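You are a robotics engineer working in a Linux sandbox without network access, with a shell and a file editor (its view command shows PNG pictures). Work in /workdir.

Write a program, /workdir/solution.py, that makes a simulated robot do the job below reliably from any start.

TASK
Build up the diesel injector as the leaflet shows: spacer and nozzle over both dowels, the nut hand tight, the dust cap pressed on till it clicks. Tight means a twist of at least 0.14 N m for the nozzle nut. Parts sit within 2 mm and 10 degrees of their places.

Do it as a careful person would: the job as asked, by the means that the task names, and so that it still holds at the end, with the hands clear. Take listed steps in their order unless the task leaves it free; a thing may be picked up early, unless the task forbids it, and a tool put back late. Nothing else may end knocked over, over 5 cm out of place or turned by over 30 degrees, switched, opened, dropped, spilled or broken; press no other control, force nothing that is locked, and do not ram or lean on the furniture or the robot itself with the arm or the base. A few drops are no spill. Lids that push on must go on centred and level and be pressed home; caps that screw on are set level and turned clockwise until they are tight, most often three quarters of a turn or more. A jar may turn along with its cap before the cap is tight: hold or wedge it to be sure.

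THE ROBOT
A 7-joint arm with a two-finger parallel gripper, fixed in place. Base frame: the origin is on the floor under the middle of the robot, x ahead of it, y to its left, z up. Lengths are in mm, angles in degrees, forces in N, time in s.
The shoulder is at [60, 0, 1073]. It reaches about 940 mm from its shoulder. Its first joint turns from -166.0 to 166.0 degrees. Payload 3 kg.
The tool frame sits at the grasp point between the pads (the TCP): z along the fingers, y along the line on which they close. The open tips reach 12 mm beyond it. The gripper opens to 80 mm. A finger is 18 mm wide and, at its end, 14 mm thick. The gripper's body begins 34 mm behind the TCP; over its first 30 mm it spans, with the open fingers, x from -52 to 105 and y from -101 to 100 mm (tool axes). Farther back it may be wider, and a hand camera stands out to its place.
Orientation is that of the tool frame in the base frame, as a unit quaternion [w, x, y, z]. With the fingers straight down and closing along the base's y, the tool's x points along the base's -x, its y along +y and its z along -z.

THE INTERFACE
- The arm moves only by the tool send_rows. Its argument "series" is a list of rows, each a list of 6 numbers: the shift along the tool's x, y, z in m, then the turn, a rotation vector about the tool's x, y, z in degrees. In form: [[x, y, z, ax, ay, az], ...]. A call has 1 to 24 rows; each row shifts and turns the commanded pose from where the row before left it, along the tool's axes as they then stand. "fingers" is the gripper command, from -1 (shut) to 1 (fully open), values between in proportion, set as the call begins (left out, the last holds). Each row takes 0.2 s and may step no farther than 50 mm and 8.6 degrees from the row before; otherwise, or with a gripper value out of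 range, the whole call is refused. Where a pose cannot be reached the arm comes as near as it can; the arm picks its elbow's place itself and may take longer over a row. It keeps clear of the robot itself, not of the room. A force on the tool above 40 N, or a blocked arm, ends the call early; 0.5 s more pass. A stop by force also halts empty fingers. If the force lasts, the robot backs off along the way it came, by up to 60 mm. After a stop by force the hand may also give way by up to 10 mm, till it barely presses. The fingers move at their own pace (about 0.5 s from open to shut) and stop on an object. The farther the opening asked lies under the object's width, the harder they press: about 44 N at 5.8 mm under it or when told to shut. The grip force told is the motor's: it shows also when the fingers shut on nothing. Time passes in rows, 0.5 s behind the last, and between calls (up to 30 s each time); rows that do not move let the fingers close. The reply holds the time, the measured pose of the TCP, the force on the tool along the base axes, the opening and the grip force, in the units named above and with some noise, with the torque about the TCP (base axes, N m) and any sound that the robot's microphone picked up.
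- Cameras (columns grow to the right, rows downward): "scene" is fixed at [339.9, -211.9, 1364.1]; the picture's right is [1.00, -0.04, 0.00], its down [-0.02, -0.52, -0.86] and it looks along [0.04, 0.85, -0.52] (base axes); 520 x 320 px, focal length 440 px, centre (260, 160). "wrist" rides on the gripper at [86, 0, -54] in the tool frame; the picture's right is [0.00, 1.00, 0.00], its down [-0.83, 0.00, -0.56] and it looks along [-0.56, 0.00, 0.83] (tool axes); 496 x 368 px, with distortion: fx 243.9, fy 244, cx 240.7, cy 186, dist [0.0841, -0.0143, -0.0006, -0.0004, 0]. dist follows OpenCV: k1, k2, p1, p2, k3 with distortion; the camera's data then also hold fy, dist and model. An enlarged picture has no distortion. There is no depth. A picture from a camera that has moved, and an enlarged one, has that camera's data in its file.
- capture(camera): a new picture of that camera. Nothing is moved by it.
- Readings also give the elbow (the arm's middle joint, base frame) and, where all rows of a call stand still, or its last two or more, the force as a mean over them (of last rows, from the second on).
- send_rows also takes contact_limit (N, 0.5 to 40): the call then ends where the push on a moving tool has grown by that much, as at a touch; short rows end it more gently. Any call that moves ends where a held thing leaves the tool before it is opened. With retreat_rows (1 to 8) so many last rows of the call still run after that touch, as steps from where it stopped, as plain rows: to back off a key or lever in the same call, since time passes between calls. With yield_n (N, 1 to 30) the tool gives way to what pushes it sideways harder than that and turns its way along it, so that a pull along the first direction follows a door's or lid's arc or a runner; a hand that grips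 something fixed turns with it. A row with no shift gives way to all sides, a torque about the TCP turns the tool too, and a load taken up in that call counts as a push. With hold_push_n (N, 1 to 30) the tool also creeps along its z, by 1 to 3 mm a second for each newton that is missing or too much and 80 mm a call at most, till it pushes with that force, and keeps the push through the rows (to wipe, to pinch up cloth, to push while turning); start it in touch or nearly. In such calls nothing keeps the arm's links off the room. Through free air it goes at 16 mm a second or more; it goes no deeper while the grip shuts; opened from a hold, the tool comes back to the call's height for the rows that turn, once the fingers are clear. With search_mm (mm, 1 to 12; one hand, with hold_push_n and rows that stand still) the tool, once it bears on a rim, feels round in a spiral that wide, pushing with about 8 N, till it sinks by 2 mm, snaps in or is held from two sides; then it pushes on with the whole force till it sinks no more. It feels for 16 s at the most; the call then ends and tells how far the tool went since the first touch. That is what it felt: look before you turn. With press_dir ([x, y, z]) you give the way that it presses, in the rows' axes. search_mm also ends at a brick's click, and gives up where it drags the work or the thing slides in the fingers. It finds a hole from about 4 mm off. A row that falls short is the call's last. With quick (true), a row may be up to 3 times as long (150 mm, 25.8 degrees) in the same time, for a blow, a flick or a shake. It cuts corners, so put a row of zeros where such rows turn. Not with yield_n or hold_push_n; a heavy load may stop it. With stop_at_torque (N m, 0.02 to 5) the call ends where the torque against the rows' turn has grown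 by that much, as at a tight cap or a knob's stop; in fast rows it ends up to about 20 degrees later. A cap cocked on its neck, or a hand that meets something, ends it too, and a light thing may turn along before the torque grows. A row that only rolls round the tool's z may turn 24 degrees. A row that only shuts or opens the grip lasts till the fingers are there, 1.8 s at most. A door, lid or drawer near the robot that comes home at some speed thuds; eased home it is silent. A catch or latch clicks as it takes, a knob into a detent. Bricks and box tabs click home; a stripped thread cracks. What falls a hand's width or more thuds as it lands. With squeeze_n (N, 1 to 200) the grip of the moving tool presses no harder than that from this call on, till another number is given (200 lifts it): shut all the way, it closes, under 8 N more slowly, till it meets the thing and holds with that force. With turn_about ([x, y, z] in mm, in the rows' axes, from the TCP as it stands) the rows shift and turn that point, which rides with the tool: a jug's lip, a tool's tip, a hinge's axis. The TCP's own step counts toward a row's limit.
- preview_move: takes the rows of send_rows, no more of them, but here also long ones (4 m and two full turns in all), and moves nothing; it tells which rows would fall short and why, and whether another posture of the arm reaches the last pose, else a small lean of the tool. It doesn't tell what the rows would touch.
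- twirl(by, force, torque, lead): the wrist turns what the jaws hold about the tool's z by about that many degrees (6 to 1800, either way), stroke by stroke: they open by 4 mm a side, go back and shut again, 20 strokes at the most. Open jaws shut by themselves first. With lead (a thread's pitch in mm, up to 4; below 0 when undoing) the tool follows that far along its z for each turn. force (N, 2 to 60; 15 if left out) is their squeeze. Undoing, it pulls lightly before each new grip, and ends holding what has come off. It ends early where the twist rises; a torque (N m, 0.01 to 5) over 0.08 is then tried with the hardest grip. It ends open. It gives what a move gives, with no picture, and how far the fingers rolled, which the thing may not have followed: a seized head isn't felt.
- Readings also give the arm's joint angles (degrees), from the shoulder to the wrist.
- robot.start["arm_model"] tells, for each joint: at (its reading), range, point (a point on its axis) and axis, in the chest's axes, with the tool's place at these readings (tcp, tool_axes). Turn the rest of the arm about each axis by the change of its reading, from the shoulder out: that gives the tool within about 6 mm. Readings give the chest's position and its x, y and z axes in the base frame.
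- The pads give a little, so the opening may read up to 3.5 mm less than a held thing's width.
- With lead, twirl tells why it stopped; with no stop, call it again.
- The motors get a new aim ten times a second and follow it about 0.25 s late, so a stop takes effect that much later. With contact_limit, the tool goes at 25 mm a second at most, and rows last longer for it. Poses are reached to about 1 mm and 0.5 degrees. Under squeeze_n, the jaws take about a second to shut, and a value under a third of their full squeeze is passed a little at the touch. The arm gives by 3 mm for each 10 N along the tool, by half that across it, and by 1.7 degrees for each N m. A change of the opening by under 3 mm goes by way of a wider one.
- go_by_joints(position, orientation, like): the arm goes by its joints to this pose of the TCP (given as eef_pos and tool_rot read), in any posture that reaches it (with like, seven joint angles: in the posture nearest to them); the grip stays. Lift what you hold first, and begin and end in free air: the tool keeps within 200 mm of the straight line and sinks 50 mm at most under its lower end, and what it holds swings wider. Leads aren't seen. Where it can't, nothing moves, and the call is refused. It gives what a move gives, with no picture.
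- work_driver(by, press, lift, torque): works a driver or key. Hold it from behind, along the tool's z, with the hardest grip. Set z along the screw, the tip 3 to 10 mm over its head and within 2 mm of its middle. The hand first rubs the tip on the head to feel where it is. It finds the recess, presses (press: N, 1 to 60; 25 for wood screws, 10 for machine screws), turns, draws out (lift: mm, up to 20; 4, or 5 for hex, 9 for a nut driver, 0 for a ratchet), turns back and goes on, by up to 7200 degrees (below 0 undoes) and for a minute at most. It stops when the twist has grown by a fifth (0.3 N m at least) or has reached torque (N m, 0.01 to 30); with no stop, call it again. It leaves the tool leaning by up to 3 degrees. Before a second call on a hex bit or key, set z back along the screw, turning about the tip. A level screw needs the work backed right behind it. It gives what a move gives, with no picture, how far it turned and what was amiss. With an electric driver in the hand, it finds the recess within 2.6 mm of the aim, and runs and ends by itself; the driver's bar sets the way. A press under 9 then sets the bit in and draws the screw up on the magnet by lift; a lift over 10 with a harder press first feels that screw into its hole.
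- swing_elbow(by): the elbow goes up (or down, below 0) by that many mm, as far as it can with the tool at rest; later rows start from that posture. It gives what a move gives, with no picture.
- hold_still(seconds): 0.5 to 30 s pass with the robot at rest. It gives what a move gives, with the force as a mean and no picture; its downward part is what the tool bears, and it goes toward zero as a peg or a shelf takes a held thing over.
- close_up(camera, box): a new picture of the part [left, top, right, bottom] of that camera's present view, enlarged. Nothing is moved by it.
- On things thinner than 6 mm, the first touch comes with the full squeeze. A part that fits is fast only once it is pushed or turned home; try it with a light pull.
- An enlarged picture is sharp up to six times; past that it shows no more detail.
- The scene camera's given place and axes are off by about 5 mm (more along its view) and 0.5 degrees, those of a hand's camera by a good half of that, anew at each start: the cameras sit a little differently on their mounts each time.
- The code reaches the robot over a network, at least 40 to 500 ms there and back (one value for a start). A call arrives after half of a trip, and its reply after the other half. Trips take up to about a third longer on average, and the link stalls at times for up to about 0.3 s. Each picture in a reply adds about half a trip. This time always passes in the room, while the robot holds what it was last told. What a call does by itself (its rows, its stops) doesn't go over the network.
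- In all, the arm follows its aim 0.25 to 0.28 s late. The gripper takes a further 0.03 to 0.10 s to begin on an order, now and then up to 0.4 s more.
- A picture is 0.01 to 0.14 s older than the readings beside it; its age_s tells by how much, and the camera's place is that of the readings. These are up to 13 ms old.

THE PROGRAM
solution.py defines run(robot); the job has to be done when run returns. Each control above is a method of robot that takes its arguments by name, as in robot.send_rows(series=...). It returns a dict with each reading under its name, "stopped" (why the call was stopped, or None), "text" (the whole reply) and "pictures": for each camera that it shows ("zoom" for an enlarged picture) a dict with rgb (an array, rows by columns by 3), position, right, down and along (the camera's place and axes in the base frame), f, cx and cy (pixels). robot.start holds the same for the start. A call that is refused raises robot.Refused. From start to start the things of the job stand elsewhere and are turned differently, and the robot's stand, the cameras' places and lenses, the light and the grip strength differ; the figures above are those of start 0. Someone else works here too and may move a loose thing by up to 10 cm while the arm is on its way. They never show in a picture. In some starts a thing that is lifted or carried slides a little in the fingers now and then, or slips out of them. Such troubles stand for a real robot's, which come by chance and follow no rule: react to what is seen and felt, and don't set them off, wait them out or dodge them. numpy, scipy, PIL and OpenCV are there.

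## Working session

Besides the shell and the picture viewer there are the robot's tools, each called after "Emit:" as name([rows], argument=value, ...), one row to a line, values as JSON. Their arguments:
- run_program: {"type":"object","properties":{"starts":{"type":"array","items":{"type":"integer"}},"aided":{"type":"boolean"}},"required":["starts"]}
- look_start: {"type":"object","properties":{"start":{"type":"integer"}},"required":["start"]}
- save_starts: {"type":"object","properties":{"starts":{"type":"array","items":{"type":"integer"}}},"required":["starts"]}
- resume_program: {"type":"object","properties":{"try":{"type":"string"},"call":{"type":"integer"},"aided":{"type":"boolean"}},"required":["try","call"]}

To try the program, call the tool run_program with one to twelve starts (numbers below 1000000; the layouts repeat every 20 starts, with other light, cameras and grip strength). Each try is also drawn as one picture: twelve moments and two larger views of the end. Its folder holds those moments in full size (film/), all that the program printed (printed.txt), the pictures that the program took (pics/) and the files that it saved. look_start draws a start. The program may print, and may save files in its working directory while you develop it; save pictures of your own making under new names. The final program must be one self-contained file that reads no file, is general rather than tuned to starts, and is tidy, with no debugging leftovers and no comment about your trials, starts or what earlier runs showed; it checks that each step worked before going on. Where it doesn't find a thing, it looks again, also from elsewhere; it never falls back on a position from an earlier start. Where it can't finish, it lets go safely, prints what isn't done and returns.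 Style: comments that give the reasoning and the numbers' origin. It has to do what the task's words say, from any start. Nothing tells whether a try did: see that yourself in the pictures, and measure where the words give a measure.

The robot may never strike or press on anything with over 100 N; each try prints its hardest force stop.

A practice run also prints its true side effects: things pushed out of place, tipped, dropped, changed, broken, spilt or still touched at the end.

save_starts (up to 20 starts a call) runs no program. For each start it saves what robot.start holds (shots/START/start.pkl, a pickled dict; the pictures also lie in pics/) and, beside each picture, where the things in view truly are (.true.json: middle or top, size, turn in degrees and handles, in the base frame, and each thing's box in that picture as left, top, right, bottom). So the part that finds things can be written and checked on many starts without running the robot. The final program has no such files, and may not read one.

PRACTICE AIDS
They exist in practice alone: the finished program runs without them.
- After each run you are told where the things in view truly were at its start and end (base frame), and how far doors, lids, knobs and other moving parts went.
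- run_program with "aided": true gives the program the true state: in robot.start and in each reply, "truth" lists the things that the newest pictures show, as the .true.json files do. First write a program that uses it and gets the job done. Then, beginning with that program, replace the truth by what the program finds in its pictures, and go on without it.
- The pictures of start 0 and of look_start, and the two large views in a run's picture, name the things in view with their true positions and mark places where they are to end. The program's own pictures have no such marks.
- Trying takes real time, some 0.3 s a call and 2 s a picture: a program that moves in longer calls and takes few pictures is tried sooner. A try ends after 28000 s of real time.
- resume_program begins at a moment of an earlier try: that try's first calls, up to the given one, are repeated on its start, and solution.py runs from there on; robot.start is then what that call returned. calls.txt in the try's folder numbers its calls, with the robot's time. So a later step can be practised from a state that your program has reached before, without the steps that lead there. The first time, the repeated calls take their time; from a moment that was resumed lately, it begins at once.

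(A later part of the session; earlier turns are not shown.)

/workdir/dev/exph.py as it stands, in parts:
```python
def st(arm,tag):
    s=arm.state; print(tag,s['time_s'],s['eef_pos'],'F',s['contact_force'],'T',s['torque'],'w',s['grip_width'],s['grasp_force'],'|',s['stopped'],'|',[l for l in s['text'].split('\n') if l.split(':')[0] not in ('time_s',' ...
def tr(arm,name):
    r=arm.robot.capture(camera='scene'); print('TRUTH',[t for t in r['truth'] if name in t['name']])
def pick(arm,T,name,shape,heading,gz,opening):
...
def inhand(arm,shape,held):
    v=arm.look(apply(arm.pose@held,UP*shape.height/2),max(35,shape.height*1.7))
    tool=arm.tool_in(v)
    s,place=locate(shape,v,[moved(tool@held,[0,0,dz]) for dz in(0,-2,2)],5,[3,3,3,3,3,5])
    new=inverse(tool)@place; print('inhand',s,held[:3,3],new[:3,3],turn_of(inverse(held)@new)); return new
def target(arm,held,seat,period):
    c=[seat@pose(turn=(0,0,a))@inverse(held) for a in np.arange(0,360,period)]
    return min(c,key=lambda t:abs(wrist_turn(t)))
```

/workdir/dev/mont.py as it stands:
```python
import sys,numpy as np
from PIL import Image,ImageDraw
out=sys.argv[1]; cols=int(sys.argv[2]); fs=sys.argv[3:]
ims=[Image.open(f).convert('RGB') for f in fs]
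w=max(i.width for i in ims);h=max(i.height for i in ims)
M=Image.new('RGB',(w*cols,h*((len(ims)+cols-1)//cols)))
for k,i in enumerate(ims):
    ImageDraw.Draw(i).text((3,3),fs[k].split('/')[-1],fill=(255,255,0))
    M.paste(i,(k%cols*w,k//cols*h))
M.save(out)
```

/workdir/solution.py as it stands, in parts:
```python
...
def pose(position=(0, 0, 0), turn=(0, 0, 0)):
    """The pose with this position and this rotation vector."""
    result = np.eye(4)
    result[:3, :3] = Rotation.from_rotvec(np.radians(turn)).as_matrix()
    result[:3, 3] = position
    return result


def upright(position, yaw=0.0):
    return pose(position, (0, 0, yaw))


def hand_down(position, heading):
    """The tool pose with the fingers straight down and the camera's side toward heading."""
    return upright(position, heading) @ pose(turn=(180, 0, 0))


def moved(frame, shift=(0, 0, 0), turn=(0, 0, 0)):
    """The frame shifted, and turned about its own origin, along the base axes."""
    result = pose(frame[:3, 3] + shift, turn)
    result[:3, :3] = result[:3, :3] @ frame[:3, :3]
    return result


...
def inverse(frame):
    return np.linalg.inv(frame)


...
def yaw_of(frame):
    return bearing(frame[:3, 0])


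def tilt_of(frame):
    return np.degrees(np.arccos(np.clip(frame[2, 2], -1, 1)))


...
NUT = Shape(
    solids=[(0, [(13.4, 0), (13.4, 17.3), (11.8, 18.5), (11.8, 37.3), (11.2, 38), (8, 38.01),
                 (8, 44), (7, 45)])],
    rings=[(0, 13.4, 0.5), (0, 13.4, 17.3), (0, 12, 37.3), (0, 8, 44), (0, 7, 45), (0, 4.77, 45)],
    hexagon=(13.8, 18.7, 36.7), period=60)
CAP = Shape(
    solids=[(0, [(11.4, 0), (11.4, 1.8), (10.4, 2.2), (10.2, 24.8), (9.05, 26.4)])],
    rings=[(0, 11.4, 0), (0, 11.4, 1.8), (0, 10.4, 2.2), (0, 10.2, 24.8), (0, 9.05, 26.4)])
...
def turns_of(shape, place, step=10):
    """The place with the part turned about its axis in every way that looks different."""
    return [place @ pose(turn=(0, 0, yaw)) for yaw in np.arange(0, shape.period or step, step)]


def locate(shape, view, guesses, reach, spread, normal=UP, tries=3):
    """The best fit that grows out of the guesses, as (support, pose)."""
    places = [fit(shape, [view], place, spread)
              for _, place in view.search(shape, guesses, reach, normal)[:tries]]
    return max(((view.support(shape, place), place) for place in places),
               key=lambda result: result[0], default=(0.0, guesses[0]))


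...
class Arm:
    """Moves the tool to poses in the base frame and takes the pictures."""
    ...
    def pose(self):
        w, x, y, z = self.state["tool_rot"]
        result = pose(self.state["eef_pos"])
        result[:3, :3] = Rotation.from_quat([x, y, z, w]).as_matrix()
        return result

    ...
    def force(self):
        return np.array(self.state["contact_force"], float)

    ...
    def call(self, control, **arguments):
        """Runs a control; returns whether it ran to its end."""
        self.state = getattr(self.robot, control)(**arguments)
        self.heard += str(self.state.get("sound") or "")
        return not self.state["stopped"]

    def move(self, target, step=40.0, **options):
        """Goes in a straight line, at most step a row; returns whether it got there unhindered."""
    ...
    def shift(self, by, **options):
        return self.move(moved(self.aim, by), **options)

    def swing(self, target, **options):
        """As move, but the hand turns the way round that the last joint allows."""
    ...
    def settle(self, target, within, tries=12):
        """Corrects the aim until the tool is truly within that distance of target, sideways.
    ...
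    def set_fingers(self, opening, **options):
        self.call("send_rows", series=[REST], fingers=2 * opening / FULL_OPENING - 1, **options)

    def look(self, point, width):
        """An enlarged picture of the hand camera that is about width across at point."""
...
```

Emit:
resume_program(try="runs/006_start0", call=66, aided=true)

```text
start 0: the program ran to its end; ended at 67 s after 4 calls; force stops 0; side effects: none; picture: runs/007_start0/film.png
truly, at the start (base frame, mm): spacer disc middle [447.0, 406.0, 745.0], turned 110.0 degrees; injector nozzle middle [506.0, 624.0, 759.0], turned -77.0 degrees; nozzle nut middle [387.0, 477.0, 762.0], turned -130.0 degrees; red dust cap middle [637.0, 489.0, 753.0], turned 179.0 degrees
truly, at the end (base frame, mm): spacer disc middle [520.0, 478.0, 851.0], turned 135.0 degrees; injector nozzle middle [520.0, 477.0, 875.0], turned -45.0 degrees; nozzle nut middle [385.0, 480.0, 762.0], turned -130.0 degrees; red dust cap middle [637.0, 489.0, 753.0], turned 179.0 degrees; white nozzle tray middle [361.0, 615.0, 746.0], turned -45.0 degrees; leaflet middle [644.0, 717.0, 873.0], turned -49.0 degrees; white nut tray middle [658.0, 318.0, 746.0], turned -45.0 degrees
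dict_keys(['stopped', 'text', 'time_s', 'eef_pos', 'tool_rot', 'contact_force', 'mean force', 'torque', 'grip_width', 'grasp_force', 'joint angles', 'elbow', "joints allow a turn about the tool's z of", 'chest position', 'chest axes', 'truth', 'pictures', 'arm_model']) dict_keys([])
lift 65.7 [386.7, 476.4, 944.1] F [0.5, 1.2, -0.3] T [-0.01, -0.03, 0.02] w 0.0 33.9 | None | [] []
TRUTH [{'name': 'nozzle nut', 'centre': [385.0, 480.0, 762.0], 'size': [27.0, 28.0, 45.0], 'yaw': -130.0, 'tilt': 0, 'foot_top_z': [740.0, 785.0]}, {'name': 'white nut tray', 'centre': [658.0, 318.0, 746.0], 'size': [120.0, 170.0, 12.0], 'yaw': -45.0, 'tilt': 0, 'foot_top_z': [740.0, 752.0]}]
go 66.6 [388.5, 476.4, 943.4] F [2.0, -0.8, -1.6] T [0.05, 0.15, 0.0] w 0.0 33.8 | stopped in row 1: the held thing left the tool; the commanded pose is now the measured one | ['stopped in row 1: the held thing left the tool; the commanded pose is now the measured one'] ['stopped in row 1']
TRUTH [{'name': 'nozzle nut', 'centre': [385.0, 480.0, 762.0], 'size': [27.0, 28.0, 45.0], 'yaw': -130.0, 'tilt': 0, 'foot_top_z': [740.0, 785.0]}, {'name': 'white nut tray', 'centre': [658.0, 318.0, 746.0], 'size': [120.0, 170.0, 12.0], 'yaw': -45.0, 'tilt': 0, 'foot_top_z': [740.0, 752.0]}]
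```

```bash
cd /workdir; cat > dev/exp2.py <<'E'
def run(robot):
    np.set_printoptions(suppress=True,precision=2)
    arm=Arm.__new__(Arm); arm.robot=robot; arm.state=robot.start; arm.aim=arm.pose; arm.heard=''
    arm.move(hand_down([387.1,477.3,775],199.5),step=3); arm.set_fingers(0); st(arm,'grip')
    for i in range(8):
        arm.shift([0,0,21]); st(arm,'lift')
    tr(arm,'nut')
    arm.move(hand_down([519,477,945],225)); st(arm,'go'); tr(arm,'nut')
E
cat src/[1-8]*.py dev/exph.py dev/exp2.py > solution.py
```

```text
(no output)
```

Emit:
resume_program(try="runs/006_start0", call=64, aided=true)

```text
start 0: the program ran to its end; ended at 73 s after 13 calls; force stops 0; side effects: none; picture: runs/008_start0/film.png
truly, at the start (base frame, mm): spacer disc middle [447.0, 406.0, 745.0], turned 110.0 degrees; injector nozzle middle [506.0, 624.0, 759.0], turned -77.0 degrees; nozzle nut middle [387.0, 477.0, 762.0], turned -130.0 degrees; red dust cap middle [637.0, 489.0, 753.0], turned 179.0 degrees
truly, at the end (base frame, mm): spacer disc middle [520.0, 478.0, 851.0], turned 135.0 degrees; injector nozzle middle [520.0, 477.0, 875.0], turned -45.0 degrees; nozzle nut middle [388.0, 477.0, 762.0], turned -132.0 degrees; red dust cap middle [637.0, 489.0, 753.0], turned 179.0 degrees; leaflet middle [644.0, 717.0, 873.0], turned -49.0 degrees; white nut tray middle [658.0, 318.0, 746.0], turned -45.0 degrees; white nozzle tray middle [361.0, 615.0, 746.0], turned -45.0 degrees
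grip 64.1 [387.7, 477.5, 774.9] F [-0.1, 0.1, 0.0] T [-0.01, 0.03, 0.05] w 23.5 43.9 | None | ['mean force: [-0.04, -0.04, 0.21]'] ['mean force']
lift 64.9 [387.7, 477.0, 795.8] F [-0.4, 0.2, -0.9] T [0.0, 0.01, 0.01] w 23.5 44.1 | None | [] []
lift 65.8 [387.7, 476.5, 816.3] F [0.0, -0.4, -1.5] T [0.0, 0.0, -0.03] w 23.5 44.1 | None | [] []
lift 66.6 [388.4, 476.4, 836.3] F [0.3, -0.3, -0.8] T [-0.04, -0.04, -0.02] w 23.5 44.2 | None | [] []
lift 67.4 [387.8, 476.5, 858.4] F [0.5, 0.6, 0.6] T [0.03, -0.01, 0.0] w 0.0 33.9 | None | [] []
lift 68.4 [387.8, 476.8, 858.9] F [0.6, -0.2, -0.1] T [0.0, 0.01, 0.01] w 0.0 33.9 | stopped in row 1: the held thing left the tool; the commanded pose is now the measured one | ['stopped in row 1: the held thing left the tool; the commanded pose is now the measured one'] ['stopped in row 1']
lift 69.2 [387.5, 477.4, 879.8] F [-1.0, 0.2, 0.9] T [0.02, -0.01, 0.01] w 0.0 33.8 | None | [] []
lift 70.0 [389.0, 477.3, 901.1] F [-0.3, 0.9, 0.5] T [-0.01, -0.02, -0.02] w 0.0 33.9 | None | [] []
lift 70.8 [389.8, 477.0, 922.4] F [-0.1, -0.1, -0.7] T [0.02, -0.01, 0.01] w 0.0 33.5 | None | [] []
TRUTH [{'name': 'nozzle nut', 'centre': [388.0, 477.0, 762.0], 'size': [27.0, 28.0, 45.0], 'yaw': -132.0, 'tilt': 0, 'foot_top_z': [740.0, 785.0]}, {'name': 'white nut tray', 'centre': [658.0, 318.0, 746.0], 'size': [120.0, 170.0, 12.0], 'yaw': -45.0, 'tilt': 0, 'foot_top_z': [740.0, 752.0]}]
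go 72.5 [519.3, 475.9, 947.4] F [0.7, 0.3, 0.4] T [-0.01, 0.0, 0.02] w 0.0 33.9 | None | [] []
TRUTH [{'name': 'nozzle nut', 'centre': [388.0, 477.0, 762.0], 'size': [27.0, 28.0, 45.0], 'yaw': -132.0, 'tilt': 0, 'foot_top_z': [740.0, 785.0]}, {'name': 'white nut tray', 'centre': [658.0, 318.0, 746.0], 'size': [120.0, 170.0, 12.0], 'yaw': -45.0, 'tilt': 0, 'foot_top_z': [740.0, 752.0]}]
```

```bash
cd /workdir; cat >> dev/exph.py <<'E'
def resume(robot):
    np.set_printoptions(suppress=True,precision=2)
    r=robot.capture(camera='wrist'); robot.start['pictures']=r['pictures']
    arm=Arm(robot); arm.mount_error=pose([2.01,0.22,-6.53],[-0.08,-0.2,0.25])
    return arm,{t['name']:t for t in robot.capture(camera='scene')['truth']}
body=upright([519.24,477.66,845.7],-45.4)
E
cat > dev/exp2.py <<'E'
def run(robot):
    arm,T=resume(robot)
    T['nozzle nut']={'centre':[388,477,762.],'foot_top_z':[740]}
    held=pick(arm,T,'nozzle nut',NUT,198,35,50)
    t=hand_down(body[:3,3]+[0,0,35],225)
    arm.swing(moved(t,[0,0,945-t[2,3]])); st(arm,'over')
    held=inhand(arm,NUT,held); t=target(arm,held,body,60)
    arm.settle(moved(t,[0,0,52]),0.5)
    arm.move(moved(t,[0,0,-15]),step=4,contact_limit=5); st(arm,'nut down'); print('err',(arm.pose-t)[:3,3]); tr(arm,'nut')
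    held=inhand(arm,NUT,held)
    for i in range(3):
        arm.call('twirl',by=720,force=20,torque=0.25,lead=1.5); st(arm,'twirl'); print(arm.state['text']); tr(arm,'nut')
        arm.look(body[:3,3]+[0,0,15],90)
E
cat src/[1-8]*.py dev/exph.py dev/exp2.py > solution.py; tail -3 runs/008_start0/calls.txt
```

```text
75 71.0 s capture
76 72.5 s send_rows
77 72.6 s capture
```

Emit:
resume_program(try="runs/008_start0", call=76, aided=true)

```text
start 0: the program ran to its end; ended at 99 s after 30 calls; force stops 0; side effects: injector nozzle is still touched; picture: runs/009_start0/film.png
truly, at the start (base frame, mm): spacer disc middle [447.0, 406.0, 745.0], turned 110.0 degrees; injector nozzle middle [506.0, 624.0, 759.0], turned -77.0 degrees; nozzle nut middle [387.0, 477.0, 762.0], turned -130.0 degrees; red dust cap middle [637.0, 489.0, 753.0], turned 179.0 degrees
truly, at the end (base frame, mm): injector nozzle middle [520.0, 477.0, 875.0], turned -45.0 degrees; nozzle nut middle [520.0, 477.0, 862.0], turned -105.0 degrees; red dust cap middle [637.0, 489.0, 753.0], turned 179.0 degrees; white nozzle tray middle [361.0, 615.0, 746.0], turned -45.0 degrees; white nut tray middle [658.0, 318.0, 746.0], turned -45.0 degrees; leaflet middle [644.0, 717.0, 873.0], turned -49.0 degrees
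 0.0, 1.0]]
fingers rolled: 0.0
strokes: 0
stopped: the jaws are shut, and hold nothing
TRUTH [{'name': 'nozzle nut', 'centre': [520.0, 477.0, 862.0], 'size': [27.0, 28.0, 45.0], 'yaw': -105.0, 'tilt': 0, 'foot_top_z': [840.0, 885.0]}, {'name': 'white nut tray', 'centre': [658.0, 318.0, 746.0], 'size': [120.0, 170.0, 12.0], 'yaw': -45.0, 'tilt': 0, 'foot_top_z': [740.0, 752.0]}]
twirl 96.2 [513.5, 477.9, 905.5] F [0.3, -0.5, 0.4] T [0.03, 0.01, 0.05] w 0.0 29.8 | the jaws are shut, and hold nothing | ['mean force: [-0.08, -0.3, 0.37]', 'fingers rolled: 0.0', 'strokes: 0', 'stopped: the jaws are shut, and hold nothing'] ['mean force', 'fingers rolled', 'strokes']
time_s: 96.2
eef_pos: [513.5, 477.9, 905.5]
tool_rot: [-0.006, -0.363, 0.932, -0.013]
contact_force: [0.3, -0.5, 0.4]
mean force: [-0.08, -0.3, 0.37]
torque: [0.03, 0.01, 0.05]
grip_width: 0.0
grasp_force: 29.8
joint angles: [57.1, 31.0, -11.8, 100.3, 6.5, 50.6, 0.1]
elbow: [198.6, 184.1, 1301.4]
chest position: [0.0, 0.0, 1073.1]
chest axes: [[1.0, 0.0, 0.0], [0.0, 1.0, 0.0], [0.0, 0.0, 1.0]]
fingers rolled: 0.0
strokes: 0
stopped: the jaws are shut, and hold nothing
TRUTH [{'name': 'nozzle nut', 'centre': [520.0, 477.0, 862.0], 'size': [27.0, 28.0, 45.0], 'yaw': -105.0, 'tilt': 0, 'foot_top_z': [840.0, 885.0]}, {'name': 'white nut tray', 'centre': [658.0, 318.0, 746.0], 'size': [120.0, 170.0, 12.0], 'yaw': -45.0, 'tilt': 0, 'foot_top_z': [740.0, 752.0]}]
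twirl 98.9 [513.5, 477.9, 905.5] F [-1.0, -0.4, 0.1] T [-0.01, -0.03, -0.04] w 0.0 30.2 | the jaws are shut, and hold nothing | ['mean force: [0.03, 0.12, 0.39]', 'fingers rolled: 0.0', 'strokes: 0', 'stopped: the jaws are shut, and hold nothing'] ['mean force', 'fingers rolled', 'strokes']
time_s: 98.9
eef_pos: [513.5, 477.9, 905.5]
tool_rot: [-0.006, -0.363, 0.932, -0.013]
contact_force: [-1.0, -0.4, 0.1]
mean force: [0.03, 0.12, 0.39]
torque: [-0.01, -0.03, -0.04]
grip_width: 0.0
grasp_force: 30.2
joint angles: [57.1, 31.0, -11.8, 100.3, 6.5, 50.6, 0.1]
elbow: [198.6, 184.1, 1301.4]
chest position: [0.0, 0.0, 1073.1]
chest axes: [[1.0, 0.0, 0.0], [0.0, 1.0, 0.0], [0.0, 0.0, 1.0]]
fingers rolled: 0.0
strokes: 0
stopped: the jaws are shut, and hold nothing
TRUTH [{'name': 'nozzle nut', 'centre': [520.0, 477.0, 862.0], 'size': [27.0, 28.0, 45.0], 'yaw': -105.0, 'tilt': 0, 'foot_top_z': [840.0, 885.0]}, {'name': 'white nut tray', 'centre': [658.0, 318.0, 746.0], 'size': [120.0, 170.0, 12.0], 'yaw': -45.0, 'tilt': 0, 'foot_top_z': [740.0, 752.0]}]
```

```bash
cd /workdir; R=$(ls -d runs/* | tail -1); cut -c1-430 $R/printed.txt | head -18; tail -12 $R/calls.txt; python3 dev/mont.py dev/m.png 3 $(ls $R/pics/*zoom.png | tail -6)
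```

```text
nozzle nut 0.07212231193156916 [399.08 481.13 739.81] 48.69118332640789
down 78.9 [400.2, 481.1, 774.6] F [0.5, 0.6, -0.7] T [0.0, -0.01, -0.01] w 49.6 0.1 | None | [] []
grip 80.0 [400.1, 480.9, 774.2] F [-0.4, -0.2, 0.2] T [0.04, 0.0, -0.02] w 0.0 29.9 | None | ['mean force: [0.04, 0.07, -0.04]'] ['mean force']
over 83.0 [520.5, 479.8, 946.5] F [0.7, -0.1, -0.3] T [-0.02, 0.0, -0.01] w 0.0 29.9 | None | [] []
inhand 0.12880993196093166 [ 0.93  0.33 34.39] [-4.37 -3.3  30.64] [ 0.61 -1.8   1.42]
nut down 90.8 [513.5, 477.9, 905.5] F [-1.1, -0.4, 0.5] T [0.03, -0.01, -0.04] w 0.0 29.6 | stopped in row 8: the force on the tool changed by as much as was asked; the commanded pose now lies on the row's line, as far along as the tool got | ["stopped in row 8: the force on the tool changed by as much as was asked; the commanded pose now lies on the row's line, as far along as the tool got"] ['stopped in row 8']
err [-0.34 -0.1  29.14]
TRUTH [{'name': 'nozzle nut', 'centre': [520.0, 477.0, 862.0], 'size': [27.0, 28.0, 45.0], 'yaw': -105.0, 'tilt': 0, 'foot_top_z': [840.0, 885.0]}, {'name': 'white nut tray', 'centre': [658.0, 318.0, 746.0], 'size': [120.0, 170.0, 12.0], 'yaw': -45.0, 'tilt': 0, 'foot_top_z': [740.0, 752.0]}]
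inhand 0.156962677186687 [-4.37 -3.3  30.64] [-10.26  -2.84  32.94] [ 0.45  1.73 -4.46]
twirl 93.7 [513.5, 477.9, 905.5] F [-0.7, -0.5, 0.5] T [0.01, 0.01, 0.01] w 0.0 29.5 | the jaws are shut, and hold nothing | ['mean force: [0.07, -0.33, 0.19]', 'fingers rolled: 0.0', 'strokes: 0', 'stopped: the jaws are shut, and hold nothing'] ['mean force', 'fingers rolled', 'strokes']
time_s: 93.7
eef_pos: [513.5, 477.9, 905.5]
tool_rot: [-0.006, -0.363, 0.932, -0.013]
contact_force: [-0.7, -0.5, 0.5]
mean force: [0.07, -0.33, 0.19]
torque: [0.01, 0.01, 0.01]
grip_width: 0.0
grasp_force: 29.5
95 90.8 s send_rows
96 90.9 s capture
97 91.1 s close_up
98 93.7 s twirl
99 93.8 s capture
100 94.0 s close_up
101 96.2 s twirl
102 96.4 s capture
103 96.6 s close_up
104 98.9 s twirl
105 99.0 s capture
106 99.1 s close_up
```

View /workdir/dev/m.png

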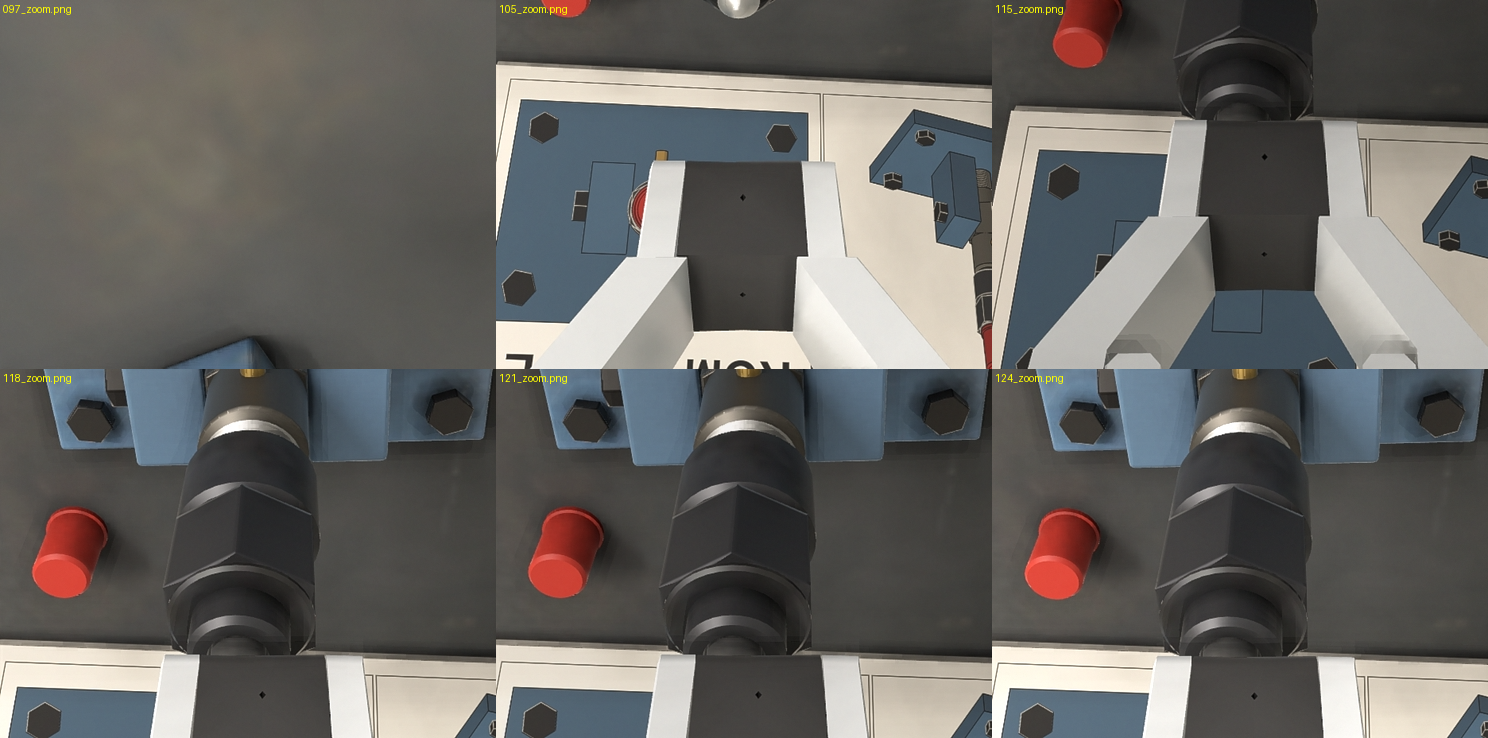

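```bash
cd /workdir; R=runs/009_start0; ls $R/pics | head -80 | tr '\n' ' '; python3 - <<'E'
from PIL import Image
im=Image.open('runs/009_start0/film.png'); print(im.size); im.crop((0,0,1280,600)).save('dev/m.png')
E
```

```text
092_wrist.json 092_wrist.png 093_scene.json 093_scene.png 097_zoom.json 097_zoom.png 105_zoom.json 105_zoom.png 114_scene.json 114_scene.png 115_zoom.json 115_zoom.png 117_scene.json 117_scene.png 118_zoom.json 118_zoom.png 120_scene.json 120_scene.png 121_zoom.json 121_zoom.png 123_scene.json 123_scene.png 124_zoom.json 124_zoom.png (1280, 1000)
```

View /workdir/dev/m.png

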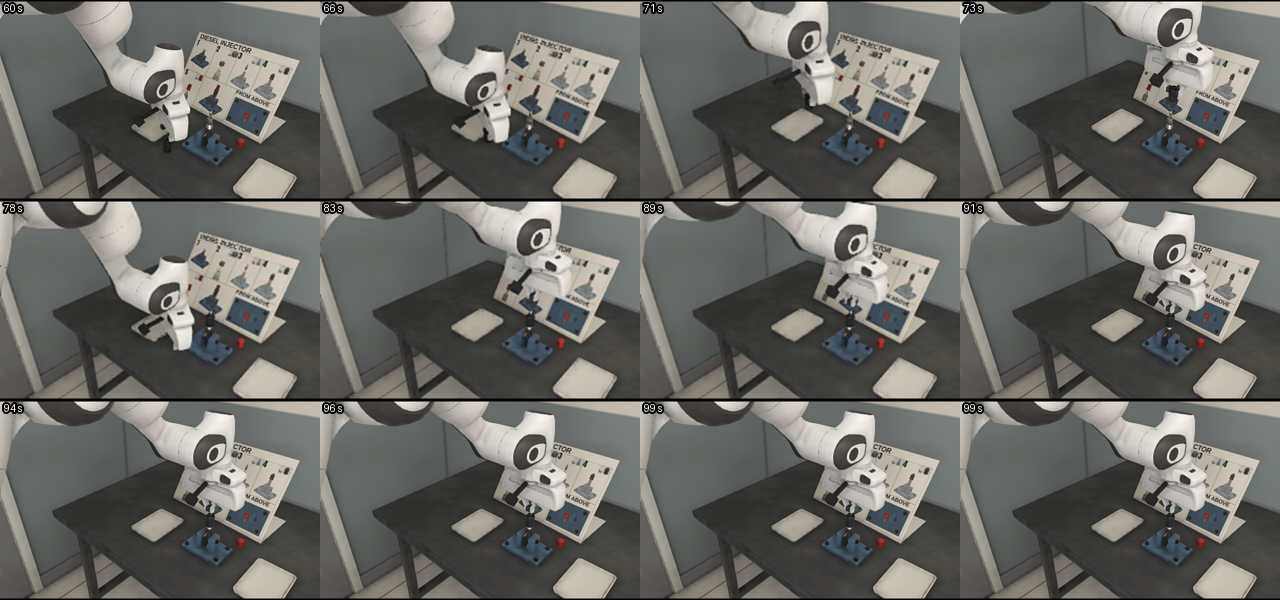

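```bash
cd /workdir; cat > dev/exp2.py <<'E'
def run(robot):
    arm,T=resume(robot); st(arm,'start')
    if arm.opening<5:
        T['nozzle nut']={'centre':[388,477,762.],'foot_top_z':[740]}
        held=pick(arm,T,'nozzle nut',NUT,198,35,50)
        arm.swing(hand_down([519,477,945],225))
    else: held=inverse(hand_down([0,0,35],0))@upright([0,0,0],30)
    held=inhand(arm,NUT,held); t=target(arm,held,body,60)
    arm.settle(moved(t,[0,0,52]),0.5)
    arm.move(moved(t,[0,0,-15]),step=4,contact_limit=5); st(arm,'nut down'); print('err',(arm.pose-t)[:3,3]); tr(arm,'nut')
    held=inhand(arm,NUT,held)
    for i in range(3):
        arm.call('twirl',by=720,force=20,torque=0.25,lead=1.5); st(arm,'twirl'); tr(arm,'nut')
        arm.look(body[:3,3]+[0,0,15],90)
E
cat src/[1-8]*.py dev/exph.py dev/exp2.py > solution.py
```

```text
(no output)
```

Emit:
resume_program(try="runs/008_start0", call=76, aided=true)

```text
start 0: the program ran to its end; ended at 212 s after 28 calls; force stops 0; side effects: none; picture: runs/010_start0/film.png
truly, at the start (base frame, mm): spacer disc middle [447.0, 406.0, 745.0], turned 110.0 degrees; injector nozzle middle [506.0, 624.0, 759.0], turned -77.0 degrees; nozzle nut middle [387.0, 477.0, 762.0], turned -130.0 degrees; red dust cap middle [637.0, 489.0, 753.0], turned 179.0 degrees
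truly, at the end (base frame, mm): injector nozzle middle [520.0, 477.0, 875.0], turned -45.0 degrees; nozzle nut middle [520.0, 477.0, 856.0], turned -105.0 degrees; red dust cap middle [637.0, 489.0, 753.0], turned 179.0 degrees; white nozzle tray middle [361.0, 615.0, 746.0], turned -45.0 degrees; white nut tray middle [658.0, 318.0, 746.0], turned -45.0 degrees; leaflet middle [644.0, 717.0, 873.0], turned -49.0 degrees
01, 0.01] w 23.6 44.0 | stopped in row 17: the force on the tool changed by as much as was asked; the commanded pose now lies on the row's line, as far along as the tool got | ["stopped in row 17: the force on the tool changed by as much as was asked; the commanded pose now lies on the row's line, as far along as the tool got"] ['stopped in row 17']
err [ 0.23 -0.1  -5.88]
TRUTH [{'name': 'nozzle nut', 'centre': [520.0, 477.0, 862.0], 'size': [27.0, 28.0, 45.0], 'yaw': -105.0, 'tilt': 0, 'foot_top_z': [840.0, 885.0]}, {'name': 'white nut tray', 'centre': [658.0, 318.0, 746.0], 'size': [120.0, 170.0, 12.0], 'yaw': -45.0, 'tilt': 0, 'foot_top_z': [740.0, 752.0]}]
inhand 0.664074651874325 [ 0.45  0.28 34.38] [ 0.37  0.21 34.66] [-0.03 -0.29 -0.18]
twirl 139.4 [519.2, 477.1, 871.0] F [-0.2, 0.2, -0.3] T [-0.01, 0.0, -0.03] w 37.8 0.1 | None | ['mean force: [0.06, 0.0, 0.07]', 'fingers rolled: 720.0', 'strokes: 6'] ['mean force', 'fingers rolled', 'strokes']
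TRUTH [{'name': 'nozzle nut', 'centre': [520.0, 477.0, 859.0], 'size': [27.0, 28.0, 45.0], 'yaw': -106.0, 'tilt': 0, 'foot_top_z': [837.0, 882.0]}, {'name': 'white nut tray', 'centre': [658.0, 318.0, 746.0], 'size': [120.0, 170.0, 12.0], 'yaw': -45.0, 'tilt': 0, 'foot_top_z': [740.0, 752.0]}]
twirl 198.7 [519.6, 477.4, 868.0] F [0.0, -0.6, -0.4] T [-0.02, 0.01, 0.01] w 37.8 0.1 | the twist at the wrist rose to the torque asked for | ['mean force: [0.06, 0.18, -0.25]', 'fingers rolled: 674.0', 'strokes: 7', 'stopped: the twist at the wrist rose to the torque asked for'] ['mean force', 'fingers rolled', 'strokes']
TRUTH [{'name': 'nozzle nut', 'centre': [520.0, 477.0, 856.0], 'size': [27.0, 28.0, 45.0], 'yaw': -105.0, 'tilt': 0, 'foot_top_z': [834.0, 879.0]}, {'name': 'white nut tray', 'centre': [658.0, 318.0, 746.0], 'size': [120.0, 170.0, 12.0], 'yaw': -45.0, 'tilt': 0, 'foot_top_z': [740.0, 752.0]}]
twirl 211.2 [519.4, 477.2, 868.0] F [-0.3, -0.2, 0.3] T [-0.03, -0.04, 0.03] w 38.0 0.1 | the twist at the wrist rose to the torque asked for | ['mean force: [0.3, 0.09, -0.06]', 'fingers rolled: 1.0', 'strokes: 2', 'stopped: the twist at the wrist rose to the torque asked for'] ['mean force', 'fingers rolled', 'strokes']
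TRUTH [{'name': 'nozzle nut', 'centre': [520.0, 477.0, 856.0], 'size': [27.0, 28.0, 45.0], 'yaw': -105.0, 'tilt': 0, 'foot_top_z': [834.0, 879.0]}, {'name': 'white nut tray', 'centre': [658.0, 318.0, 746.0], 'size': [120.0, 170.0, 12.0], 'yaw': -45.0, 'tilt': 0, 'foot_top_z': [740.0, 752.0]}]
```

```bash
cd /workdir; R=$(ls -d runs/* | tail -1); cut -c1-530 $R/printed.txt | head -7; tail -12 $R/calls.txt; python3 dev/mont.py dev/m.png 3 $(ls $R/pics/*zoom.png | tail -6)
```

```text
start 72.5 [519.6, 475.8, 969.1] F [-0.5, 0.8, -1.1] T [0.0, 0.02, 0.02] w 23.6 43.6 | None | [] ['arm_model']
inhand 0.8024343565713378 [ 0. -0. 35.] [ 0.45  0.28 34.38] [ 0.14 -0.44 -0.35]
nut down 88.2 [520.0, 477.4, 874.2] F [-0.5, 0.2, 0.4] T [-0.04, -0.01, 0.01] w 23.6 44.0 | stopped in row 17: the force on the tool changed by as much as was asked; the commanded pose now lies on the row's line, as far along as the tool got | ["stopped in row 17: the force on the tool changed by as much as was asked; the commanded pose now lies on the row's line, as far along as the tool got"] ['stopped in row 17']
err [ 0.23 -0.1  -5.88]
TRUTH [{'name': 'nozzle nut', 'centre': [520.0, 477.0, 862.0], 'size': [27.0, 28.0, 45.0], 'yaw': -105.0, 'tilt': 0, 'foot_top_z': [840.0, 885.0]}, {'name': 'white nut tray', 'centre': [658.0, 318.0, 746.0], 'size': [120.0, 170.0, 12.0], 'yaw': -45.0, 'tilt': 0, 'foot_top_z': [740.0, 752.0]}]
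inhand 0.664074651874325 [ 0.45  0.28 34.38] [ 0.37  0.21 34.66] [-0.03 -0.29 -0.18]
twirl 139.4 [519.2, 477.1, 871.0] F [-0.2, 0.2, -0.3] T [-0.01, 0.0, -0.03] w 37.8 0.1 | None | ['mean force: [0.06, 0.0, 0.07]', 'fingers rolled: 720.0', 'strokes: 6'] ['mean force', 'fingers rolled', 'strokes']
93 88.2 s send_rows
94 88.3 s capture
95 88.5 s close_up
96 139.4 s twirl
97 139.6 s capture
98 139.8 s close_up
99 198.7 s twirl
100 198.8 s capture
101 198.9 s close_up
102 211.2 s twirl
103 211.3 s capture
104 211.5 s close_up
```

```bash
cd /workdir; cat > dev/exp2.py <<'E'
def run(robot):
    arm,T=resume(robot); st(arm,'start')
    arm.shift([0,0,50]); v=arm.look(body[:3,3]+[0,0,15],90)
    s,p=locate(NUT,v,turns_of(NUT,moved(body,[0,0,-12])),5,[1,1,2,0,0,5]); print('nut',s,(p-body)[:3,3],yaw_of(p))
    held=pick(arm,T,'red dust cap',CAP,225,20,44)
    arm.swing(hand_down([519,477,930],225))
    held=inhand(arm,CAP,held); t=target(arm,held,body,5)
    arm.settle(moved(t,[0,0,52]),0.5)
    arm.move(moved(t,[0,0,20]),step=4,contact_limit=4); st(arm,'cap down'); print('err',(arm.pose-t)[:3,3]); tr(arm,'cap')
    for i in range(14):
        arm.shift([0,0,-1]); st(arm,'press');print('err',(arm.pose-t)[:3,3])
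        if arm.force[2]>28: break
    held=inhand(arm,CAP,held)
    arm.shift([0,0,arm.force[2]*.3]); st(arm,'ease'); 
    for i in range(2): arm.shift([0,0,1]); st(arm,'pull')
    arm.set_fingers(44); arm.shift([0,0,45]); tr(arm,'cap')
    v=arm.look(body[:3,3]+[0,0,35],70)
    s,p=locate(CAP,v,[moved(body,[0,0,27])],5,[1,1,2,2,2,0]); print('cap',s,(p-body)[:3,3],tilt_of(p))
E
cat src/[1-8]*.py dev/exph.py dev/exp2.py > solution.py
```

```text
(no output)
```

Emit:
resume_program(try="runs/010_start0", call=99, aided=true)

```text
start 0: the program ran to its end; ended at 234 s after 41 calls; force stops 0; side effects: none; picture: runs/011_start0/film.png
truly, at the start (base frame, mm): spacer disc middle [447.0, 406.0, 745.0], turned 110.0 degrees; injector nozzle middle [506.0, 624.0, 759.0], turned -77.0 degrees; nozzle nut middle [387.0, 477.0, 762.0], turned -130.0 degrees; red dust cap middle [637.0, 489.0, 753.0], turned 179.0 degrees
truly, at the end (base frame, mm): nozzle nut middle [520.0, 477.0, 856.0], turned -105.0 degrees; red dust cap middle [520.0, 477.0, 885.0], turned -176.0 degrees; white nut tray middle [658.0, 318.0, 746.0], turned -45.0 degrees; white nozzle tray middle [361.0, 615.0, 746.0], turned -45.0 degrees; leaflet middle [644.0, 717.0, 873.0], turned -49.0 degrees
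], 'size': [22.0, 21.0, 26.0], 'yaw': 180.0, 'tilt': 0, 'foot_top_z': [873.0, 900.0]}]
press 217.6 [519.4, 477.6, 893.4] F [-1.0, -0.8, 4.0] T [-0.06, 0.0, 0.01] w 20.0 44.1 | None | [] []
err [ 0.46  0.4  27.48]
press 218.4 [519.5, 477.7, 893.3] F [-0.8, -2.0, 5.7] T [-0.04, 0.03, 0.0] w 20.0 43.5 | None | [] []
err [ 0.56  0.5  27.38]
press 219.3 [519.6, 477.7, 893.2] F [-0.5, -2.2, 6.1] T [-0.05, 0.03, 0.01] w 20.0 44.6 | None | [] []
err [ 0.66  0.5  27.28]
press 220.1 [519.6, 477.7, 893.2] F [-2.8, -1.5, 7.5] T [-0.02, 0.05, 0.0] w 20.0 44.1 | None | [] []
err [ 0.66  0.5  27.28]
press 220.9 [519.6, 477.8, 893.1] F [-2.3, -3.5, 8.6] T [-0.05, 0.03, -0.01] w 20.0 43.7 | None | [] []
err [ 0.66  0.6  27.18]
press 221.7 [519.4, 477.0, 892.1] F [-2.5, -4.2, 9.3] T [-0.14, 0.11, -0.08] w 20.0 43.6 | None | ['heard: snap'] ['heard']
err [ 0.46 -0.2  26.18]
press 222.6 [519.4, 477.0, 892.2] F [-6.3, -4.0, 12.2] T [0.02, 0.05, -0.07] w 20.0 44.1 | None | [] []
err [ 0.46 -0.2  26.28]
press 223.4 [519.4, 477.0, 892.2] F [-6.6, -7.4, 13.9] T [-0.04, 0.06, -0.04] w 20.0 43.6 | None | [] []
err [ 0.46 -0.2  26.28]
press 224.2 [519.4, 477.0, 892.2] F [-8.3, -7.5, 14.4] T [-0.05, 0.05, -0.06] w 20.0 43.9 | None | [] []
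err [ 0.46 -0.2  26.28]
press 225.1 [519.3, 477.0, 892.1] F [-7.3, -7.0, 18.3] T [-0.01, 0.11, -0.06] w 20.0 44.2 | None | [] []
err [ 0.36 -0.2  26.18]
press 225.9 [519.3, 477.0, 892.1] F [-7.9, -7.0, 18.1] T [0.0, 0.11, -0.04] w 20.1 43.5 | None | [] []
err [ 0.36 -0.2  26.18]
press 226.8 [519.3, 477.0, 892.1] F [-9.1, -8.1, 20.6] T [-0.04, 0.05, -0.06] w 20.1 44.2 | None | [] []
err [ 0.36 -0.2  26.18]
press 227.6 [519.3, 476.9, 892.1] F [-8.9, -8.6, 22.3] T [-0.05, 0.08, -0.05] w 20.1 43.6 | None | [] []
err [ 0.36 -0.3  26.18]
press 228.4 [519.3, 476.9, 892.1] F [-8.5, -7.9, 23.8] T [-0.04, 0.07, -0.05] w 20.0 43.9 | None | [] []
err [ 0.36 -0.3  26.18]
inhand 0.7933770317004812 [-0.34  0.28 20.22] [-0.37  0.32 20.2 ] [-0.74  0.62  0.  ]
ease 229.9 [519.2, 476.9, 892.1] F [-3.2, -3.7, 11.7] T [0.04, 0.05, -0.05] w 20.0 44.3 | None | [] []
pull 230.7 [519.2, 476.9, 892.2] F [-2.1, -2.9, 9.2] T [0.05, 0.13, -0.11] w 20.0 43.6 | None | [] []
pull 231.5 [519.2, 476.9, 892.2] F [-1.6, -2.4, 8.5] T [0.1, 0.1, -0.03] w 19.8 44.2 | None | [] []
TRUTH [{'name': 'red dust cap', 'centre': [520.0, 477.0, 885.0], 'size': [22.0, 21.0, 26.0], 'yaw': -176.0, 'tilt': 0, 'foot_top_z': [872.0, 899.0]}]
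cap 0.9210032207501132 [-0.03 -0.02 26.31] 0.3403273921905519
```

```bash
cd /workdir; R=$(ls -d runs/* | tail -1); cut -c1-230 $R/printed.txt ; tail -2 $R/calls.txt; python3 dev/mont.py dev/m.png 3 $(ls $R/pics/*zoom.png | tail -6)
```

```text
start 198.4 [519.8, 477.2, 868.4] F [-0.6, 0.9, -0.4] T [0.0, -0.03, -0.02] w 37.9 0.0 | the twist at the wrist rose to the torque asked for | ['mean force: [0.02, 0.15, 0.14]', 'fingers rolled: 673.0', 'strokes: 7', 'stopped: the
nut 0.6284499830180832 [  0.45  -0.05 -11.86] -45.470224713531216
red dust cap 0.9525441560965677 [637.06 489.5  740.07] 0.00012686471956284014
down 206.4 [636.2, 489.8, 760.2] F [-1.1, -0.2, 0.9] T [-0.03, 0.01, 0.03] w 43.8 0.1 | None | [] []
grip 207.9 [636.2, 489.9, 760.4] F [0.3, -0.1, 0.1] T [-0.01, 0.04, 0.02] w 20.0 43.8 | None | ['mean force: [0.21, -0.02, -0.03]'] ['mean force']
inhand 0.8127265762532386 [-0.24 -0.9  20.33] [-0.34  0.28 20.22] [ 0.13  0.57 -0.  ]
cap down 216.3 [519.3, 477.6, 893.5] F [-0.6, -1.2, 0.3] T [0.02, -0.02, -0.02] w 20.0 43.5 | stopped in row 8: the force on the tool changed by as much as was asked; the commanded pose now lies on the row's line, as far along as 
err [ 0.36  0.4  27.58]
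TRUTH [{'name': 'red dust cap', 'centre': [520.0, 478.0, 887.0], 'size': [22.0, 21.0, 26.0], 'yaw': 180.0, 'tilt': 0, 'foot_top_z': [873.0, 900.0]}]
press 217.6 [519.4, 477.6, 893.4] F [-1.0, -0.8, 4.0] T [-0.06, 0.0, 0.01] w 20.0 44.1 | None | [] []
err [ 0.46  0.4  27.48]
press 218.4 [519.5, 477.7, 893.3] F [-0.8, -2.0, 5.7] T [-0.04, 0.03, 0.0] w 20.0 43.5 | None | [] []
err [ 0.56  0.5  27.38]
press 219.3 [519.6, 477.7, 893.2] F [-0.5, -2.2, 6.1] T [-0.05, 0.03, 0.01] w 20.0 44.6 | None | [] []
err [ 0.66  0.5  27.28]
press 220.1 [519.6, 477.7, 893.2] F [-2.8, -1.5, 7.5] T [-0.02, 0.05, 0.0] w 20.0 44.1 | None | [] []
err [ 0.66  0.5  27.28]
press 220.9 [519.6, 477.8, 893.1] F [-2.3, -3.5, 8.6] T [-0.05, 0.03, -0.01] w 20.0 43.7 | None | [] []
err [ 0.66  0.6  27.18]
press 221.7 [519.4, 477.0, 892.1] F [-2.5, -4.2, 9.3] T [-0.14, 0.11, -0.08] w 20.0 43.6 | None | ['heard: snap'] ['heard']
err [ 0.46 -0.2  26.18]
press 222.6 [519.4, 477.0, 892.2] F [-6.3, -4.0, 12.2] T [0.02, 0.05, -0.07] w 20.0 44.1 | None | [] []
err [ 0.46 -0.2  26.28]
press 223.4 [519.4, 477.0, 892.2] F [-6.6, -7.4, 13.9] T [-0.04, 0.06, -0.04] w 20.0 43.6 | None | [] []
err [ 0.46 -0.2  26.28]
press 224.2 [519.4, 477.0, 892.2] F [-8.3, -7.5, 14.4] T [-0.05, 0.05, -0.06] w 20.0 43.9 | None | [] []
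err [ 0.46 -0.2  26.28]
press 225.1 [519.3, 477.0, 892.1] F [-7.3, -7.0, 18.3] T [-0.01, 0.11, -0.06] w 20.0 44.2 | None | [] []
err [ 0.36 -0.2  26.18]
press 225.9 [519.3, 477.0, 892.1] F [-7.9, -7.0, 18.1] T [0.0, 0.11, -0.04] w 20.1 43.5 | None | [] []
err [ 0.36 -0.2  26.18]
press 226.8 [519.3, 477.0, 892.1] F [-9.1, -8.1, 20.6] T [-0.04, 0.05, -0.06] w 20.1 44.2 | None | [] []
err [ 0.36 -0.2  26.18]
press 227.6 [519.3, 476.9, 892.1] F [-8.9, -8.6, 22.3] T [-0.05, 0.08, -0.05] w 20.1 43.6 | None | [] []
err [ 0.36 -0.3  26.18]
press 228.4 [519.3, 476.9, 892.1] F [-8.5, -7.9, 23.8] T [-0.04, 0.07, -0.05] w 20.0 43.9 | None | [] []
err [ 0.36 -0.3  26.18]
inhand 0.7933770317004812 [-0.34  0.28 20.22] [-0.37  0.32 20.2 ] [-0.74  0.62  0.  ]
ease 229.9 [519.2, 476.9, 892.1] F [-3.2, -3.7, 11.7] T [0.04, 0.05, -0.05] w 20.0 44.3 | None | [] []
pull 230.7 [519.2, 476.9, 892.2] F [-2.1, -2.9, 9.2] T [0.05, 0.13, -0.11] w 20.0 43.6 | None | [] []
pull 231.5 [519.2, 476.9, 892.2] F [-1.6, -2.4, 8.5] T [0.1, 0.1, -0.03] w 19.8 44.2 | None | [] []
TRUTH [{'name': 'red dust cap', 'centre': [520.0, 477.0, 885.0], 'size': [22.0, 21.0, 26.0], 'yaw': -176.0, 'tilt': 0, 'foot_top_z': [872.0, 899.0]}]
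cap 0.9210032207501132 [-0.03 -0.02 26.31] 0.3403273921905519
139 234.1 s capture
140 234.3 s close_up
```

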